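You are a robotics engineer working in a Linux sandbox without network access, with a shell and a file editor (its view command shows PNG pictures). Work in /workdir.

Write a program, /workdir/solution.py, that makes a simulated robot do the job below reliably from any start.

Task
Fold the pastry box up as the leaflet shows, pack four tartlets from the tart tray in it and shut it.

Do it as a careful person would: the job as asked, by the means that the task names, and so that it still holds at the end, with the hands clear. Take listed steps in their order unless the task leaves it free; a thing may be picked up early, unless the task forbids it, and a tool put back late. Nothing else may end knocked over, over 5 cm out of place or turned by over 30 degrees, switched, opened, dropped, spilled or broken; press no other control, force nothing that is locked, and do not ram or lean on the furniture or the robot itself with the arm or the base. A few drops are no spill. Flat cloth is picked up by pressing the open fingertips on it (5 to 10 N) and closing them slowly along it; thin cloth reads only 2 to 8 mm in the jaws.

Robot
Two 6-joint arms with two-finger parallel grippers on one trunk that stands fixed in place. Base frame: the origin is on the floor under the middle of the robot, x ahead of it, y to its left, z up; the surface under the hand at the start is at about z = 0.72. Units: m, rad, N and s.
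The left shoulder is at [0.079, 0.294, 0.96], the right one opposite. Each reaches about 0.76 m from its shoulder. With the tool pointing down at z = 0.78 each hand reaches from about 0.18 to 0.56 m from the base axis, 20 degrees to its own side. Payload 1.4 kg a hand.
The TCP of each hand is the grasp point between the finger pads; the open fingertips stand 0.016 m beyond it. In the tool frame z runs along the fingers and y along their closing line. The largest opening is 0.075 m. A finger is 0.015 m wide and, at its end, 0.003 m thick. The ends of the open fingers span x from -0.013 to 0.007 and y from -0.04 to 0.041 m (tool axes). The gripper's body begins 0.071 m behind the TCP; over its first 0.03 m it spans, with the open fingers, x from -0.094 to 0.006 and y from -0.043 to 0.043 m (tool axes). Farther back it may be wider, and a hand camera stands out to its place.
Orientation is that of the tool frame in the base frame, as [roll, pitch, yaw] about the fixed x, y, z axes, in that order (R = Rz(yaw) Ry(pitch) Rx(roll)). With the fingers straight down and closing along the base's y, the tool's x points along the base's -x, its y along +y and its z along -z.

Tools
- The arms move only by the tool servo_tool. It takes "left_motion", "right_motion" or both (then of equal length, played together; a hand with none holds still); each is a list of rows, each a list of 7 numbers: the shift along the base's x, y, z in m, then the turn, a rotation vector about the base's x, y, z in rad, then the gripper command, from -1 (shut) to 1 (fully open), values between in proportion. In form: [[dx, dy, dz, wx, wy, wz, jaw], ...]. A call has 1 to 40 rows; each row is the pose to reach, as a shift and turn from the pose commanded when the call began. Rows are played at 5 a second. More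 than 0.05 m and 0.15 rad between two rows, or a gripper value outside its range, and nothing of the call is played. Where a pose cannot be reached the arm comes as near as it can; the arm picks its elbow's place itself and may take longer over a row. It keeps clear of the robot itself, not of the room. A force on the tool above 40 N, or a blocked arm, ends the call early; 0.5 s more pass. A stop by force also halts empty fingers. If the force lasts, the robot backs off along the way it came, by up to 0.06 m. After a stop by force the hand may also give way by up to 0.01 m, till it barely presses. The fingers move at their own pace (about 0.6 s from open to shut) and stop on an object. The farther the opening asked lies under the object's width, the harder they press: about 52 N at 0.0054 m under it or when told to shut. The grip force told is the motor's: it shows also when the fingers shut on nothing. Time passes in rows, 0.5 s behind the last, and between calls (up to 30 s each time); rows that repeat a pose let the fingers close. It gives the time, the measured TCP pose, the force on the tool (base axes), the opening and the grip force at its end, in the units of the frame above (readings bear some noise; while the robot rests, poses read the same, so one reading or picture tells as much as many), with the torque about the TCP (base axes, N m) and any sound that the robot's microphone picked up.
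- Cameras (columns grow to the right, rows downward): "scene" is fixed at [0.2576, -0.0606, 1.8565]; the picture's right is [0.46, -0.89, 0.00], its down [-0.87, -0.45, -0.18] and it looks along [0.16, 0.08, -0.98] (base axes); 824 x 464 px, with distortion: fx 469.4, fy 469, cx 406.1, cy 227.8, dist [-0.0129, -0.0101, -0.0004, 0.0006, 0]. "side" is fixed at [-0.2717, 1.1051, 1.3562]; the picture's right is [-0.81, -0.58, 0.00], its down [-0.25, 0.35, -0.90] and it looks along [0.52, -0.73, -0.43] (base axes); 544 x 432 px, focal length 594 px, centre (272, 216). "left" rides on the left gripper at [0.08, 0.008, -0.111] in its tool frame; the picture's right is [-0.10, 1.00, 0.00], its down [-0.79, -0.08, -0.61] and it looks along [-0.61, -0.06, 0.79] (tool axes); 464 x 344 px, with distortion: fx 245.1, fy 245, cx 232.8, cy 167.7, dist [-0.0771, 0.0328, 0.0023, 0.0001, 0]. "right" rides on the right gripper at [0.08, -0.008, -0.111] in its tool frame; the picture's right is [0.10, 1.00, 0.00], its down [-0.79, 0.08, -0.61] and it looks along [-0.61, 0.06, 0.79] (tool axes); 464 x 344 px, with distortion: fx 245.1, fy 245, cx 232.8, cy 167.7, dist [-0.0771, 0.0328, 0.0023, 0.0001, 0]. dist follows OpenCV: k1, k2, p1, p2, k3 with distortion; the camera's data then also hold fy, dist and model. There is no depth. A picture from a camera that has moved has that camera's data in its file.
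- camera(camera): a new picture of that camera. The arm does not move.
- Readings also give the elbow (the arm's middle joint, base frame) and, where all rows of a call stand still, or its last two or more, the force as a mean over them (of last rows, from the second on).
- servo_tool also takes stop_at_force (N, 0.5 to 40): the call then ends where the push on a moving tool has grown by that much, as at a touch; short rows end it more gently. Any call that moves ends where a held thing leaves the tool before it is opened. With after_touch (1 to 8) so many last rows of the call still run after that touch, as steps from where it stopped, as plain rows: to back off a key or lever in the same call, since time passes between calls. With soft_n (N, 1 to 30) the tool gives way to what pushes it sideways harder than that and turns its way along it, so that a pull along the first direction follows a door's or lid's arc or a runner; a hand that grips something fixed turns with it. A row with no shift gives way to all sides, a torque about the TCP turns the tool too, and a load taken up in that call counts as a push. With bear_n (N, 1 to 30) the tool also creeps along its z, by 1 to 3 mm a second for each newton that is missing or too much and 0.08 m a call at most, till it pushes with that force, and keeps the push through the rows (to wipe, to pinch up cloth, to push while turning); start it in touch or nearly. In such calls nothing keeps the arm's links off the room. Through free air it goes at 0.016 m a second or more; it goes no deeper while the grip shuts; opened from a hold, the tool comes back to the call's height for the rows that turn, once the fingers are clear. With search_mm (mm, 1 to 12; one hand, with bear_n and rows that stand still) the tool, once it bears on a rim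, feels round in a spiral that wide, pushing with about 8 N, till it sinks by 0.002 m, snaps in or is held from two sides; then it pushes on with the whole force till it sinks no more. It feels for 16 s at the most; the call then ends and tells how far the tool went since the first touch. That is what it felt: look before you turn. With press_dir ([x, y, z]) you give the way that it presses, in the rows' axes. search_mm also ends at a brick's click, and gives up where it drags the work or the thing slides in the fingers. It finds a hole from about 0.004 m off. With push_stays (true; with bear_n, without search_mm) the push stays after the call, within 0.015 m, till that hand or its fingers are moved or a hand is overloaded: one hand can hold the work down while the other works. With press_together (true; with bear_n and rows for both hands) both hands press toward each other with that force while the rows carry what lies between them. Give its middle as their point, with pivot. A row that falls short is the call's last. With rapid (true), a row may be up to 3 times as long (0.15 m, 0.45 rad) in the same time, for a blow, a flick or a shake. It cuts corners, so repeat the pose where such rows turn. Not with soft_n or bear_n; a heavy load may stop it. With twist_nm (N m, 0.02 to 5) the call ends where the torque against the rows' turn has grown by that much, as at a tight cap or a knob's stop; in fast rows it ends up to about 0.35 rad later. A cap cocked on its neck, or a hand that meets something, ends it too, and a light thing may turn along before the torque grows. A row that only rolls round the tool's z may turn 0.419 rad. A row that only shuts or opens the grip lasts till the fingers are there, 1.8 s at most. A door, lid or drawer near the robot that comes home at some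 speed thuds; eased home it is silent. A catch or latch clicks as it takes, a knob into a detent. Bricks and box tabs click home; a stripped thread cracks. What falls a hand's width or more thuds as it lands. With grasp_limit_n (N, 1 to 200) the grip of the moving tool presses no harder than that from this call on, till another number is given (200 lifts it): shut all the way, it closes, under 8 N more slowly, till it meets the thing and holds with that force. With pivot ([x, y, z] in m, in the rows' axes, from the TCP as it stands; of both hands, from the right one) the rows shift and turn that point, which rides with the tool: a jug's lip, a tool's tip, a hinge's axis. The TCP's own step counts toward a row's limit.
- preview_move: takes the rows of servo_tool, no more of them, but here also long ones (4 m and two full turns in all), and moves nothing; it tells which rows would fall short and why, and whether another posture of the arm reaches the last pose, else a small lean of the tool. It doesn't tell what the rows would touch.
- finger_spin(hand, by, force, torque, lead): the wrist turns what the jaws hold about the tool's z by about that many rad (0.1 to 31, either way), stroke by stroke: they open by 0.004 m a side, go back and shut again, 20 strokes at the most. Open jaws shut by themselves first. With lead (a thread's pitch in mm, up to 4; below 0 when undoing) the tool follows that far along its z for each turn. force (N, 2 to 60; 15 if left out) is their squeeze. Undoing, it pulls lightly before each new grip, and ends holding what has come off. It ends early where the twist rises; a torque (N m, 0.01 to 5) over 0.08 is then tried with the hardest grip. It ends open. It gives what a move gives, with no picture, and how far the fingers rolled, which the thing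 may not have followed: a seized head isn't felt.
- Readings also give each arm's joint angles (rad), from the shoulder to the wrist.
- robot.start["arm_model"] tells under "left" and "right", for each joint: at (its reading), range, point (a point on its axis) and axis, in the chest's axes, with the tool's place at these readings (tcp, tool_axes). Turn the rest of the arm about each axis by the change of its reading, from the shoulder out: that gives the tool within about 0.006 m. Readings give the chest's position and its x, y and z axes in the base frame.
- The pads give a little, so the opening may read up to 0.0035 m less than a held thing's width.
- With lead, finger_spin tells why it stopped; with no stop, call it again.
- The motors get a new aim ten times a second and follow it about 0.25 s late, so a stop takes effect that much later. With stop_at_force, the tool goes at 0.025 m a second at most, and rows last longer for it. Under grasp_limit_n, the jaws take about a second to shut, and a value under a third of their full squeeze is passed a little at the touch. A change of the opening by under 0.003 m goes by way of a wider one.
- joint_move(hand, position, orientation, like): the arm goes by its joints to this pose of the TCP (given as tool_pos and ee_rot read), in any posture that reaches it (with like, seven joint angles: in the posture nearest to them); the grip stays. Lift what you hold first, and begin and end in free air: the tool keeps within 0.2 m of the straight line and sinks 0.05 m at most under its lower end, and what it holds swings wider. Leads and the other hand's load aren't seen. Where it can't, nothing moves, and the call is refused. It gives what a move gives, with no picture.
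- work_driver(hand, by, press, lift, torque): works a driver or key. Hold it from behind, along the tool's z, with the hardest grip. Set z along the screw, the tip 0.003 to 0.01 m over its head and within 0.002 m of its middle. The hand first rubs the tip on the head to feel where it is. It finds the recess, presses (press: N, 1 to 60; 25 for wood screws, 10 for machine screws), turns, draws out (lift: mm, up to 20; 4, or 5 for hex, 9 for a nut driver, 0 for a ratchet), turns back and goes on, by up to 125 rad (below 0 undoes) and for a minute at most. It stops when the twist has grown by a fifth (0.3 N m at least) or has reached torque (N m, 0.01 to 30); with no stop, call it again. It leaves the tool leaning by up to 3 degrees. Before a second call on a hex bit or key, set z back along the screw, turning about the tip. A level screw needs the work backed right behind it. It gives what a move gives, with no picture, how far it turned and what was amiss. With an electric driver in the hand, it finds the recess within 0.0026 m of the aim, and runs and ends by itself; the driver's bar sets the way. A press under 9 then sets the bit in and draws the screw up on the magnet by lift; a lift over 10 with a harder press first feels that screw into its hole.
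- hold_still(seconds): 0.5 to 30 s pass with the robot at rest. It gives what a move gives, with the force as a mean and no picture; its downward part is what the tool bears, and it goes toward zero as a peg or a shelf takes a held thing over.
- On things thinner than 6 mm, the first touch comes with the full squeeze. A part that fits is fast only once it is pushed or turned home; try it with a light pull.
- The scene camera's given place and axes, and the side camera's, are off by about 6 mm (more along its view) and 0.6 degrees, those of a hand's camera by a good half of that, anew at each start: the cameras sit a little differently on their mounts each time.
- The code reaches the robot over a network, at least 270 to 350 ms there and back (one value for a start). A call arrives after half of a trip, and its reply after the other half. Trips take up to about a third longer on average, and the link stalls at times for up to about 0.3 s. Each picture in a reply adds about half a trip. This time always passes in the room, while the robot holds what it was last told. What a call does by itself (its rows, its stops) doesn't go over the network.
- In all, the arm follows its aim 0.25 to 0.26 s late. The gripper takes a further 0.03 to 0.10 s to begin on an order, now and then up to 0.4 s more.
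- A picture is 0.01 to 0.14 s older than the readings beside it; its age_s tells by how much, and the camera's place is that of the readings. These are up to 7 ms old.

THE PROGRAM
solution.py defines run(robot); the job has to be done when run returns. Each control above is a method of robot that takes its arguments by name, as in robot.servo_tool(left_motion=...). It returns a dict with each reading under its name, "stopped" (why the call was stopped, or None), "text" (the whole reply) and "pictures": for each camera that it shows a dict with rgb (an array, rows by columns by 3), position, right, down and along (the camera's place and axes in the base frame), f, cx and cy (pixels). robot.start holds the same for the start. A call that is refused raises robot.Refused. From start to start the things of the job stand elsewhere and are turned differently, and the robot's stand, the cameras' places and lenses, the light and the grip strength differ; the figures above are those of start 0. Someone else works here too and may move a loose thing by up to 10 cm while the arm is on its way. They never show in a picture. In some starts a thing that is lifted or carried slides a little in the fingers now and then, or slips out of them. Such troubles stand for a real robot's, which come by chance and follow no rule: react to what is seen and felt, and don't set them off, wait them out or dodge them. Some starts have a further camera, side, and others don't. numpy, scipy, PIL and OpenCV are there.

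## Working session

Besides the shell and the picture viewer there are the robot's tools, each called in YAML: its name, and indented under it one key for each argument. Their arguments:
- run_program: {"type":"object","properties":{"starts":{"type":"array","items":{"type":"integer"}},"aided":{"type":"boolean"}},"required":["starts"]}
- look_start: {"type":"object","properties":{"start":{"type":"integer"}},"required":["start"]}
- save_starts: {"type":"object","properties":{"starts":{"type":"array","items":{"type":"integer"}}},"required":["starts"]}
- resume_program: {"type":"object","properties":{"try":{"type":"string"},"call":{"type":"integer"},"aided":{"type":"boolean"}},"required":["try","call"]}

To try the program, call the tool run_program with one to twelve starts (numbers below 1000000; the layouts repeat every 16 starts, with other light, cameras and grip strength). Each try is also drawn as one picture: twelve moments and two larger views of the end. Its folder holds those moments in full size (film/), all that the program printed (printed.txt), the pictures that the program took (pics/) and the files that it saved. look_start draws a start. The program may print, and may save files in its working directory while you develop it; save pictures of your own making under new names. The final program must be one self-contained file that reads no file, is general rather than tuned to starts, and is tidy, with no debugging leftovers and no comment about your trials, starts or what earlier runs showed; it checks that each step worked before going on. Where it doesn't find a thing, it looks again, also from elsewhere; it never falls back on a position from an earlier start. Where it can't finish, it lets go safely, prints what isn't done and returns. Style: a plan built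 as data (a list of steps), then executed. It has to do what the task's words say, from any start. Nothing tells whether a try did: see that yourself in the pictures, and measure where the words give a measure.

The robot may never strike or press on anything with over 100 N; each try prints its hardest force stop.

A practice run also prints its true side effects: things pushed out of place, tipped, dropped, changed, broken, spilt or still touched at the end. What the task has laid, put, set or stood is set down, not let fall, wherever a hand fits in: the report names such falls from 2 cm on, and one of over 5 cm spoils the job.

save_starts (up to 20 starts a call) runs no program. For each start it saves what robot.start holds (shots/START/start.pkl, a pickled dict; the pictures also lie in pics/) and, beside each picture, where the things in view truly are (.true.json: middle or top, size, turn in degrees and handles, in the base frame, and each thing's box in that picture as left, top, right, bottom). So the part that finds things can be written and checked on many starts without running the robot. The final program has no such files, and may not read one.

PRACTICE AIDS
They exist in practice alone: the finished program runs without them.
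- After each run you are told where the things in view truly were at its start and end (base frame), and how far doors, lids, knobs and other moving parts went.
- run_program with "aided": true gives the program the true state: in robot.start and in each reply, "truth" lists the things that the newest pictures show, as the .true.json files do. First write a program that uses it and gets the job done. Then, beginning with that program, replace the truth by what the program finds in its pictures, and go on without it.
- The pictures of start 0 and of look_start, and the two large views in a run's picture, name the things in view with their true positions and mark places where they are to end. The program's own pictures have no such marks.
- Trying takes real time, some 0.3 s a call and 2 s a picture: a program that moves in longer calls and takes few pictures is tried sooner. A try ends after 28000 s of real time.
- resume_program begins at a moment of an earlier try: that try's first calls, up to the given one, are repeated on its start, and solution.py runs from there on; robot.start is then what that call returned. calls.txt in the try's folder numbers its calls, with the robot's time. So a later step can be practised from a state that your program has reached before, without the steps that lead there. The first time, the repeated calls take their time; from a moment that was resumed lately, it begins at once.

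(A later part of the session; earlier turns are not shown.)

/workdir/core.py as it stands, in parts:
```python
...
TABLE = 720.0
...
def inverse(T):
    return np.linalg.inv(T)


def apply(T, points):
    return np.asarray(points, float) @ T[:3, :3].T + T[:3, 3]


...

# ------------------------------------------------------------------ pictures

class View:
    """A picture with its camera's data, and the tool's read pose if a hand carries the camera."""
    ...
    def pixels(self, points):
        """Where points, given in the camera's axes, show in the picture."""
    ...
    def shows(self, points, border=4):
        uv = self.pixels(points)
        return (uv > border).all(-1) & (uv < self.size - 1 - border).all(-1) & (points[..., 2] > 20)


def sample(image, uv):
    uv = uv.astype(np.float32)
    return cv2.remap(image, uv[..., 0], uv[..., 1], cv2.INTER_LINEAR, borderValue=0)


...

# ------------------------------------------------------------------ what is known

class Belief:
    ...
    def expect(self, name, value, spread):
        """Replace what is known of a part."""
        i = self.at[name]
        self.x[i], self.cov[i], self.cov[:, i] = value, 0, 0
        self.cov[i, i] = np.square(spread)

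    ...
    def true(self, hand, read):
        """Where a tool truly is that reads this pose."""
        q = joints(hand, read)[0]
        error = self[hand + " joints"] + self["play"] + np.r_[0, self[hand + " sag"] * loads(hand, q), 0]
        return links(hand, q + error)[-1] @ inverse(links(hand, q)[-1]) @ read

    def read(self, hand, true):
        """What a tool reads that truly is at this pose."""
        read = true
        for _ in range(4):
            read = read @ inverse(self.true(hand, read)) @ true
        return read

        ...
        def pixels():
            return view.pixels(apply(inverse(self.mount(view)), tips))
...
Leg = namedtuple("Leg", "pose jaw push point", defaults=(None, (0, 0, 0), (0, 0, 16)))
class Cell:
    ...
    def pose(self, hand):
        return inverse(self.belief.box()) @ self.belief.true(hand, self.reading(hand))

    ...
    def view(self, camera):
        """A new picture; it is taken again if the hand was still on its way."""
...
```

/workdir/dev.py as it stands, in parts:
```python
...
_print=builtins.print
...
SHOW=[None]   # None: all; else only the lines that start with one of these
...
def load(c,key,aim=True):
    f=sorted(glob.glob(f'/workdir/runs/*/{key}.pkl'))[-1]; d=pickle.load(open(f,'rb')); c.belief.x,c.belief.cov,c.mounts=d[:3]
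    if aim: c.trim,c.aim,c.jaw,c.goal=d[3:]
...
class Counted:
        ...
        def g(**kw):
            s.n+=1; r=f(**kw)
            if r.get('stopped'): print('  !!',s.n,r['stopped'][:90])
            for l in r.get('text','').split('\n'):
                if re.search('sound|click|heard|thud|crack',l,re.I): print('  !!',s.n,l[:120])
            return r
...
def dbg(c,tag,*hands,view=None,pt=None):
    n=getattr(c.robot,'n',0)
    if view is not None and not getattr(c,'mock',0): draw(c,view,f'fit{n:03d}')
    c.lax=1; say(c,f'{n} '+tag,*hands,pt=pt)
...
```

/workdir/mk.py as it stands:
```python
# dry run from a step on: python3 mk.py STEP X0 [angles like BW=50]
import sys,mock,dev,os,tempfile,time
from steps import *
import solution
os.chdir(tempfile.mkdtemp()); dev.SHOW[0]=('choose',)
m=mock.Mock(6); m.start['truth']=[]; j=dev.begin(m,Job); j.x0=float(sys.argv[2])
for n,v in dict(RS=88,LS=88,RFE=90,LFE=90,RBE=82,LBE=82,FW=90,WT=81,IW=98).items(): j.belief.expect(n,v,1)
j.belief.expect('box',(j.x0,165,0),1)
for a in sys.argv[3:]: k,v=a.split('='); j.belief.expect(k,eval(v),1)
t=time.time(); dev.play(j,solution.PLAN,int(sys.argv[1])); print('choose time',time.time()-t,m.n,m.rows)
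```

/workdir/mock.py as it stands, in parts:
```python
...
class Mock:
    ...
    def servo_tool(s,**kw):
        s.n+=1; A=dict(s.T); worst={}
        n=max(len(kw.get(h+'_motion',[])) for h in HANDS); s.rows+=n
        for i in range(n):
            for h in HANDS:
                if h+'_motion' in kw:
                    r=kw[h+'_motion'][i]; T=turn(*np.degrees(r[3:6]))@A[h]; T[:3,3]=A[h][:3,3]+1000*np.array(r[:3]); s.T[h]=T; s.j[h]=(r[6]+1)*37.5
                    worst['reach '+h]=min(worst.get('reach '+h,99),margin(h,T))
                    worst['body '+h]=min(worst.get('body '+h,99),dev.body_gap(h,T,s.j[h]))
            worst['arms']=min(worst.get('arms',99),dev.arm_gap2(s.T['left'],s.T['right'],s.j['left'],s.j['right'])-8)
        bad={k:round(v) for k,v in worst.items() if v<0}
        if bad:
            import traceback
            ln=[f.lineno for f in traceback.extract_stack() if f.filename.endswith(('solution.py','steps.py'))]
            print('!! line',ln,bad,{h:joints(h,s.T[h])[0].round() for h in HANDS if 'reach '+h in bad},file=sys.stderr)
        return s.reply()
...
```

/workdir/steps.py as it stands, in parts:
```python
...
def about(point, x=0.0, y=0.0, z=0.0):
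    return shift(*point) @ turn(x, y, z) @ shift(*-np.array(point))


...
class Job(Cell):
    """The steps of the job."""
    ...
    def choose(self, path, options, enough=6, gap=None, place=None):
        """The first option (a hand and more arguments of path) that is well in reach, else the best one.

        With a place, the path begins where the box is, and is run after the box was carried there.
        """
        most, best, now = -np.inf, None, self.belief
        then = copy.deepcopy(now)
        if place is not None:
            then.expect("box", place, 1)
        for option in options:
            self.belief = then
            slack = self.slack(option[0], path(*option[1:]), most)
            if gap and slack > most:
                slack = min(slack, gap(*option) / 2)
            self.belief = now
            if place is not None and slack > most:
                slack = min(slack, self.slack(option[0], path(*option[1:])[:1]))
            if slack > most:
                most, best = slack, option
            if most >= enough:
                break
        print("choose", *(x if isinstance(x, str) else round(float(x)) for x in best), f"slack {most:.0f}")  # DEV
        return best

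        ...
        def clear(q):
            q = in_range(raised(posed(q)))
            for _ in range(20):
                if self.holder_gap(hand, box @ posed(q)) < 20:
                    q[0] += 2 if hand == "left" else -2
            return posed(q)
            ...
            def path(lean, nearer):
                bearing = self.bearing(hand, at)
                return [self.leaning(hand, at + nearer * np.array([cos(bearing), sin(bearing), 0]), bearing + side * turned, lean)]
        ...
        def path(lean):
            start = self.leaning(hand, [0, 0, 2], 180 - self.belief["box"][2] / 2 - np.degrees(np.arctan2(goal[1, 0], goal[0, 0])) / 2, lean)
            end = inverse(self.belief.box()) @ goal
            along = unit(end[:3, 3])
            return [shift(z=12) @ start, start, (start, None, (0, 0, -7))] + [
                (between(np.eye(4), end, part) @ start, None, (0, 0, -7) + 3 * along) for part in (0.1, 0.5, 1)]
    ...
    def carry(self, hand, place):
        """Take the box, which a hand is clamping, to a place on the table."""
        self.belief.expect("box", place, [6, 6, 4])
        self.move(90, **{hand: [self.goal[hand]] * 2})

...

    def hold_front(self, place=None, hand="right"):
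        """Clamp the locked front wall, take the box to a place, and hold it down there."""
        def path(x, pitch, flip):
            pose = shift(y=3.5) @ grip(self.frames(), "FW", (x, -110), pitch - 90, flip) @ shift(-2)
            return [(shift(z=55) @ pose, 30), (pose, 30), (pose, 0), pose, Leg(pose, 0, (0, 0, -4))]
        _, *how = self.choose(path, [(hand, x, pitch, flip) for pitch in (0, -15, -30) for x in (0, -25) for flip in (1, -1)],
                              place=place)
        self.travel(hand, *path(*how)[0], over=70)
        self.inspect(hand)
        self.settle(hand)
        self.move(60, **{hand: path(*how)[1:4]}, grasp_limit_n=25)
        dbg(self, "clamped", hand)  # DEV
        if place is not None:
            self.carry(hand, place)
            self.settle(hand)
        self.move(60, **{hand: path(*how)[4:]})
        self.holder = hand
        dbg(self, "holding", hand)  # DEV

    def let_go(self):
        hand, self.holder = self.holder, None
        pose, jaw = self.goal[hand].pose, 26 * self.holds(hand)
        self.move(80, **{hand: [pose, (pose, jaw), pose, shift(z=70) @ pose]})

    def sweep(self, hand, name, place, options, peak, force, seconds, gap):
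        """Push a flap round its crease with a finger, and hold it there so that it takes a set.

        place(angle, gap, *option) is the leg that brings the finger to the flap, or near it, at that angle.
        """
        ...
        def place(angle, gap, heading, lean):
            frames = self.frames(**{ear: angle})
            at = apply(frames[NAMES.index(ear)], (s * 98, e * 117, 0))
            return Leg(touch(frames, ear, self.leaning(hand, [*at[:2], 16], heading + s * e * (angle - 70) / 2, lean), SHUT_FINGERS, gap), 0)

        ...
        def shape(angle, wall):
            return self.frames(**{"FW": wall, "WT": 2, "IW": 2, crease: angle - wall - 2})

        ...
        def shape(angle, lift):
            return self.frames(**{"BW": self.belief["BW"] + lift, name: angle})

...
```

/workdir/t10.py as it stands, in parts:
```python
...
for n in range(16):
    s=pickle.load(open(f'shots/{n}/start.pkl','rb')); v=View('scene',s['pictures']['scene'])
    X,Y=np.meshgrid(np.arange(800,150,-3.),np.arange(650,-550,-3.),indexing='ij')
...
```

View /workdir/v/a.png

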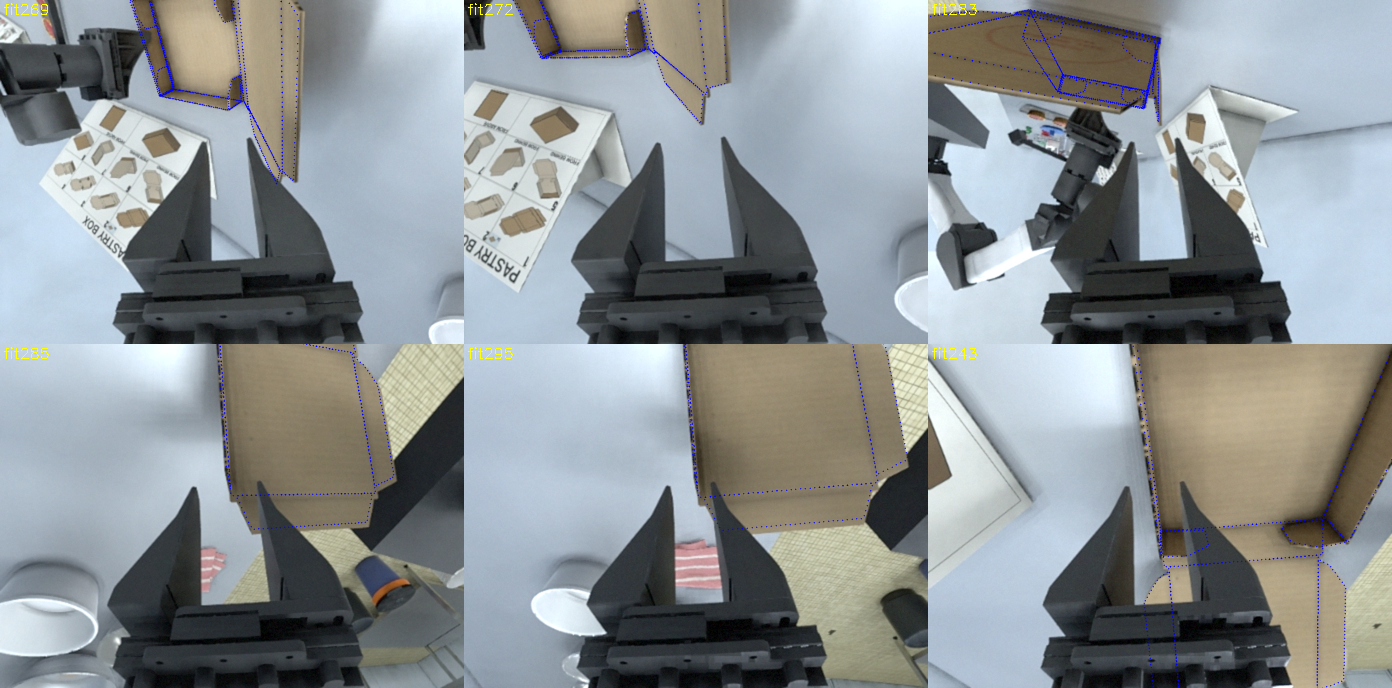

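```bash
cd /workdir && python3 - <<'E'
s=open('steps.py').read()
s=s.replace("(pose, 0), pose, Leg(pose, 0, (0, 0, -4))]","(pose, 0), pose, Leg(about(pose[:3, 3], x=-3) @ pose, 0, (0, 0, -6))]")
s=s.replace('''        if place is not None:
            self.carry(hand, place)
            self.settle(hand)
        self.move(60, **{hand: path(*how)[4:]})
        self.holder = hand
        dbg(self, "holding", hand)  # DEV
''','''        self.move(60, **{hand: path(*how)[4:]})
        self.holder = hand
        self.present(place)

    def present(self, place):
        """The hand that holds the front wall takes the box to a place."""
        hand, pressing = self.holder, self.goal[self.holder]
        self.move(60, **{hand: [pressing.pose]})
        self.carry(hand, place)
        self.settle(hand)
        self.move(60, **{hand: [pressing]})
        dbg(self, "holding", hand)  # DEV
''').replace("def hold_front(self, place=None,","def hold_front(self, place,")
open('steps.py','w').write(s)
E
cat > t12.py <<'E'
import sys,mock,dev,os,tempfile,time,itertools
from steps import *
os.chdir(tempfile.mkdtemp()); dev.SHOW[0]=('xx',)
res=[]
class J(Job):
    def choose(s,*a,**k):
        r=Job.choose(s,*a,**k); s.last=r; return r
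    def travel(s,*a,**k): pass
    def move(s,*a,**k): return True
    def settle(s,*a,**k): pass
    def inspect(s,h,**g):
        for k,v in g.items(): s.belief.expect(k,v[-1],1)
import steps; steps.dbg=lambda *a,**k:None
out=[]
import builtins
builtins.print=lambda *a,**k: out.append(f"{a[2]}({a[-1][6:]})") if a[0]=='choose' else dev._print(*a,**k)
for x,y in ((385,175),(415,175)):
  for yaw in (-5,5,12,20):
    m=mock.Mock(6); j=J(m); line=f'{x} {y} {yaw}:'
    for n,v in dict(RS=88,LS=88,RFE=90,LFE=90,RBE=82,LBE=82,FW=90,WT=81,IW=98,BW=30).items(): j.belief.expect(n,v,1)
    j.belief.expect('box',(x,y,yaw),1)
    for f,a in ((j.raise_lid,()),(j.fold_wing,('RW',)),(j.fold_wing,('LW',)),(j.fold_tuck,())):
        out.clear(); f(*a); line+=' | '+' '.join(out); j.belief.expect('BW',43,1)
    print(line,flush=True)
E
time python3 t12.py
```

```text
385 175 -5: | 100(4) | 100(-2) 100(-7) 100(-7) | 124(4) 135(4) 150(4) | 132(4)
385 175 5: | 100(4) | 100(4) 100(3) 100(3) | 135(4) 150(3) | 132(4)
385 175 12: | 100(4) | 112(4) 150(4) | 100(2) 150(4) | 132(3)
385 175 20: | 100(4) | 124(4) 150(4) | 150(-4) | 132(4)
415 175 -5: | 100(4) | 112(-15) 124(-10) 150(4) | 124(4) 124(4) 124(4) | 132(4)
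415 175 5: | 100(4) | 100(4) 100(4) 100(4) | 124(4) 150(4) | 132(4)
415 175 12: | 100(4) | 100(4) 124(3) 150(4) | 135(4) 150(4) | 132(4)
415 175 20: | 100(4) | 124(4) 150(4) | 146(-4) | 132(4)
real	2m38.044s
user	2m36.386s
sys	0m0.115s
```

```bash
cd /workdir && cat > t13.py <<'E'
import pickle,json,glob
from core import *
tiles=[]
for n in range(16):
    s=pickle.load(open(f'shots/{n}/start.pkl','rb')); v=View('scene',s['pictures']['scene'])
    X,Y=np.meshgrid(np.arange(350,-650,-3.0),np.arange(800,150,-3.0))
    P=np.stack([Y,X,np.full(X.shape,735.)],-1)
    im=sample(v.rgb,v.pixels(apply(inverse(v.pose),P)))[:,:,::-1]
    im=(255*np.clip(im/np.percentile(im,99),0,1)**0.8).astype(np.uint8).copy(); cv2.putText(im,str(n),(3,15),0,0.6,(0,255,255),2); tiles.append(im)
cv2.imwrite('v/a.png',np.vstack([np.hstack(tiles[i:i+4]) for i in range(0,16,4)]))
T=json.load(open(glob.glob('shots/7/pics/*scene*.true.json')[0]))['things']
for t in T:
    if 'pastry' not in t['name']: print({k:v for k,v in t.items() if k not in('box',)})
E
python3 t13.py | cut -c1-260
```

```text
{'name': 'tartlet', 'centre': [0.374, -0.299, 0.733], 'size': [0.054, 0.054, 0.018], 'yaw': 121.0, 'tilt': 0, 'foot_top_z': [0.724, 0.742]}
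{'name': 'tartlet', 'centre': [0.521, -0.337, 0.733], 'size': [0.054, 0.054, 0.018], 'yaw': 75.0, 'tilt': 0, 'foot_top_z': [0.724, 0.742]}
{'name': 'tartlet', 'centre': [0.299, -0.287, 0.733], 'size': [0.054, 0.054, 0.018], 'yaw': 144.0, 'tilt': 0, 'foot_top_z': [0.724, 0.742]}
{'name': 'tartlet', 'centre': [0.446, -0.326, 0.733], 'size': [0.054, 0.054, 0.018], 'yaw': 98.0, 'tilt': 0, 'foot_top_z': [0.724, 0.742]}
{'name': 'tart tray', 'centre': [0.41, -0.312, 0.724], 'size': [0.1, 0.32, 0.009], 'yaw': 75.0, 'tilt': 0, 'foot_top_z': [0.72, 0.729]}
{'name': 'hopper lid', 'centre': [0.36, -0.507, 0.736], 'size': [0.096, 0.096, 0.032], 'yaw': -90.0, 'tilt': 0, 'foot_top_z': [0.72, 0.752]}
```

View /workdir/v/a.png

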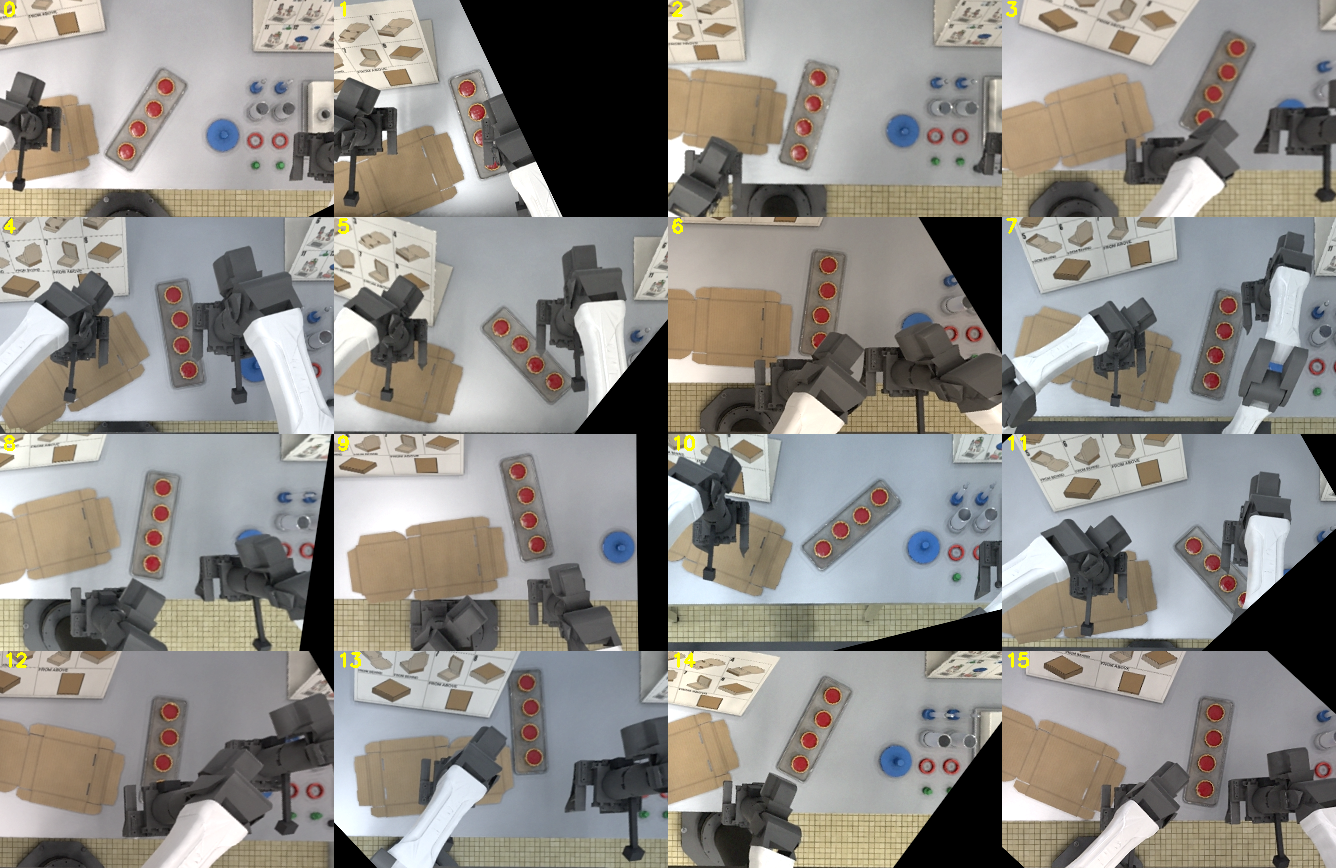

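```bash
cd /workdir && python3 - <<'E'
s=open('core.py').read()
s=s.replace('''# ------------------------------------------------------------------ what is known
''','''def from_above(view, eye, height, step):
    """A grid over the bench at a height, the pixels where it shows, and whether it shows."""
    grid = np.stack(np.meshgrid(np.arange(100, 850, step), np.arange(-650, 700, step), indexing="ij"), -1)
    points = apply(inverse(eye), np.dstack([grid, np.full(grid.shape[:2], TABLE + height)]))
    return grid, view.pixels(points), view.shows(points, 1)


def find_tartlets(view, eye, step=1.5):
    """The middles of the round red fillings that lie in a yellow crust."""
    grid, uv, shown = from_above(view, eye, 20, step)
    red = ((sample(view.red, uv) > 0.75) & shown).astype(np.uint8)
    crust = sample(view.yellow, uv) - np.median(view.yellow) > 0.3
    found = []
    for blob in cv2.findContours(cv2.morphologyEx(red, cv2.MORPH_CLOSE, np.ones((3, 3))), cv2.RETR_EXTERNAL, cv2.CHAIN_APPROX_NONE)[0]:
        (v, u), radius = cv2.minEnclosingCircle(blob)
        if 15 < radius * step < 28:
            middle = grid[0, 0] + step * np.array([u, v])
            off = np.linalg.norm(grid - middle, axis=2)
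            print(middle, "r %.1f" % (radius * step), red[off < 8].mean(), red[off < radius * step].mean(), crust[abs(off - radius * step - 2) < 2].mean())  # DEV
            if red[off < 8].mean() > 0.5 and red[off < radius * step].mean() > 0.6 and crust[abs(off - radius * step - 2) < 2].mean() > 0.25:
                found.append(middle)
    return found


# ------------------------------------------------------------------ what is known
''')
open('core.py','w').write(s)
E
cat > t14.py <<'E'
import pickle,json,glob,builtins
from core import *
np.set_printoptions(precision=1,suppress=True)
rows=[]; P=print; builtins.print=lambda *a: rows.append(a)
for n in range(16):
  s=pickle.load(open(f'shots/{n}/start.pkl','rb')); line=f'{n}'
  for cam in ('scene','right','left'):
    v=View(cam,s['pictures'][cam]); rows.clear()
    T=np.array([t['centre'][:2] for t in json.load(open(glob.glob(f'shots/{n}/pics/*{cam}*.true.json')[0]))['things'] if t['name']=='tartlet']).reshape(-1,2)*1000
    F=find_tartlets(v,v.pose)
    e=[np.linalg.norm(T-f,axis=1).min() if len(T) else 999 for f in F]
    line+=f' | {cam[0]} {len(F)}/{len(T)} e{max(e,default=0):.0f} '
    ok=[r for r in rows if any(np.allclose(r[0],f) for f in F)]
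    if ok: line+=f"{ok[0][1]} {min(r[2] for r in ok):.2f} {min(r[3] for r in ok):.2f} {min(r[4] for r in ok):.2f}"
    line+=''.join(f" X{r[2]:.1f},{r[3]:.1f},{r[4]:.1f}" for r in rows if not any(np.allclose(r[0],f) for f in F))
  P(line)
E
python3 t14.py
```

```text
0 | s 4/4 e18 r 21.6 0.83 0.75 0.32 X0.0,0.3,0.0 X0.0,0.3,0.0 | r 3/4 e32 r 19.3 1.00 0.92 0.90 X0.0,0.4,0.0 X0.0,0.4,0.0 X1.0,0.7,0.0 | l 4/4 e22 r 20.3 1.00 0.87 0.80
1 | s 2/4 e8 r 22.5 0.88 0.73 0.84 | r 4/4 e12 r 19.2 0.84 0.70 0.58 | l 3/4 e24 r 22.1 1.00 0.78 0.60 X0.6,0.4,0.4
2 | s 3/4 e3 r 20.9 1.00 0.74 0.26 X0.9,0.7,0.2 | r 1/4 e40 r 18.8 1.00 0.77 0.88 X0.0,0.4,0.0 X0.0,0.4,0.0 | l 3/4 e41 r 19.4 1.00 0.88 1.00
3 | s 4/4 e13 r 19.9 0.99 0.69 0.52 | r 4/4 e33 r 19.3 1.00 0.82 0.86 X0.0,0.5,0.0 | l 2/4 e39 r 22.1 1.00 0.89 0.77 X0.9,0.5,0.3
4 | s 4/4 e10 r 21.2 1.00 0.94 0.78 X0.0,0.2,0.0 | r 4/4 e22 r 19.7 1.00 0.85 0.90 X0.0,0.5,0.0 | l 3/4 e27 r 22.5 1.00 0.92 0.98
5 | s 4/4 e8 r 21.2 1.00 0.89 0.50 | r 4/4 e17 r 20.9 1.00 0.84 0.70 X0.0,0.2,0.0 | l 2/4 e34 r 22.9 1.00 0.96 0.96 X0.5,0.4,0.4
6 | s 3/4 e8 r 22.2 1.00 0.94 0.57 X0.0,0.3,0.0 X0.0,0.5,0.0 X0.9,0.6,0.3 | r 4/4 e27 r 19.2 1.00 0.86 0.82 X0.1,0.2,0.0 | l 1/4 e61 r 24.8 1.00 0.93 0.68
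7 | s 4/4 e16 r 21.6 1.00 0.88 0.57 X0.0,0.3,0.0 | r 2/4 e6 r 21.9 1.00 0.86 0.96 X0.4,0.7,1.0 X0.1,0.2,0.0 X0.1,0.3,0.2 | l 4/4 e21 r 20.2 1.00 0.85 0.93
8 | s 4/4 e8 r 20.6 1.00 0.95 0.43 | r 4/4 e17 r 20.8 1.00 0.85 0.89 | l 3/4 e39 r 19.6 1.00 0.82 0.82
9 | s 4/4 e2 r 21.3 1.00 0.84 0.52 | r 4/4 e15 r 19.2 1.00 0.91 0.57 X0.5,0.2,0.0 | l 1/4 e23 r 22.1 1.00 0.94 0.95 X0.9,0.5,0.3
10 | s 4/4 e10 r 21.2 1.00 0.92 0.81 X0.2,0.2,0.0 X0.0,0.4,0.0 | r 2/4 e44 r 19.6 1.00 0.81 0.68 X0.0,0.2,0.0 X0.0,0.4,0.0 | l 4/4 e18 r 20.7 1.00 0.78 0.86
11 | s 3/4 e12 r 21.8 1.00 0.85 0.76 | r 4/4 e30 r 20.2 1.00 0.65 0.58 X0.0,0.4,0.0 | l 3/4 e35 r 20.8 0.91 0.61 0.47
12 | s 3/4 e18 r 22.0 1.00 0.95 0.66 X0.1,0.3,0.0 X0.0,0.3,0.0 | r 4/4 e10 r 20.2 1.00 0.86 0.92 | l 2/4 e14 r 18.8 1.00 0.73 0.50
13 | s 4/4 e16 r 20.1 1.00 0.94 0.79 | r 4/4 e23 r 20.8 1.00 0.85 0.73 X0.0,0.5,0.0 | l 2/4 e32 r 17.7 1.00 0.81 0.58
14 | s 4/4 e20 r 21.7 1.00 0.96 0.45 X0.0,0.4,0.0 X0.0,0.4,0.0 | r 2/4 e18 r 20.0 1.00 0.75 0.63 X0.7,0.6,0.5 X0.0,0.5,0.0 X0.0,0.5,0.0 | l 3/4 e12 r 21.5 1.00 0.83 0.92 X1.0,0.6,0.4
15 | s 4/4 e9 r 22.5 1.00 0.96 0.57 X0.0,0.5,0.0 | r 4/4 e25 r 20.2 1.00 0.88 0.84 X0.5,0.2,0.0 | l 2/4 e26 r 22.1 1.00 0.92 0.98 X0.8,0.5,0.3
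```

```bash
cd /workdir; ls; wc -l core.py steps.py dev.py solution.py mock.py mk.py; cat solution.py
```

```text
__pycache__
col.npy
core.py
dev.py
dv.py
fits.py
lib.py
mk.py
mock.py
mont.py
old
pics
runs
seg.sh
shots
show.py
sol_keep.py
solution.py
start0
steps.py
t10.py
t11.py
t12.py
t13.py
t14.py
t2.py
t3.py
t4.py
t5.py
t6.py
t7.py
t8.py
t9.py
t_cal.py
t_col.py
t_ekf.py
t_stiff.py
t_tip.py
tl.sh
v
vis.py
  636 core.py
  641 steps.py
  155 dev.py
   36 solution.py
   49 mock.py
   10 mk.py
 1527 total
import sys; sys.path.insert(0,'/workdir')
from dev import *
from steps import *
J=Job
SHOW[0]=('  !!','RESULT')

X=[385]
class At:
    def __init__(s,dx,y,yaw): s.v=(dx,y,yaw)
    def __call__(s,c): return np.array(s.v)+[c.x0,0,0]
def first(c):
    from_truth(c); c.park('right'); c.x0=np.clip(c.belief['box'][0],385,415)
def side_up(c,side,ear,*at):
    for _ in range(6):
        if c.belief[side]>38: return
        if c.belief[ear]<10: c.pinch_up(ear)
        else: c.lever_up(side,ear,*at)
    print('RESULT side failed'); raise SystemExit
def place(c,at):
    for _ in range(4):
        if np.hypot(*(c.belief['box'][:2]-at[:2]))>25: c.drag(shift(*at[:2],TABLE)@turn(z=c.belief['box'][2]))
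def curls(c):
    if c.x0>400: c.curl_front('IW',12,(70,))
    c.curl_front('WT',2.5,(125,118,110))
def locked(c):
    if c.belief['FW']<80 or c.belief['WT']<70: print('RESULT not locked'); raise SystemExit
PLAN=[(first,),(J.calibrate,'left'),(place,At(-5,175,0)),(J.calibrate,'right'),
      (side_up,'RS','RBE',At(0,175,10),At(0,175,-5)),(side_up,'LS','LBE',At(0,175,-5),At(0,165,0)),
      (J.bend,'RS',(147,143,139),(76,84),14,10),(J.bend,'LS',(147,143,139),(76,84),14,10,At(0,165,0)),
      (J.hold,'right',(0,-45)),(J.fold_ear,'left','LBE',80),(J.fold_ear,'left','RBE',80),(J.let_go,),(J.hold,'left',(0,40)),(J.fold_ear,'right','LFE',70),(J.fold_ear,'right','RFE',70),(J.let_go,),
      (J.tip_over,'FW',At(0,165,0)),(curls,),(J.hold,'left',(0,35),26),(J.lock_front,'right'),(J.let_go,),(locked,),
      (J.tip_over,'BW',At(-15,170,4)),(J.hold_front,At(0,175,20)),(J.raise_lid,),
      (J.fold_wing,'RW'),(J.fold_wing,'LW'),(J.fold_tuck,),
      ]
def run(robot):
    play(begin(robot,Job),PLAN)
```

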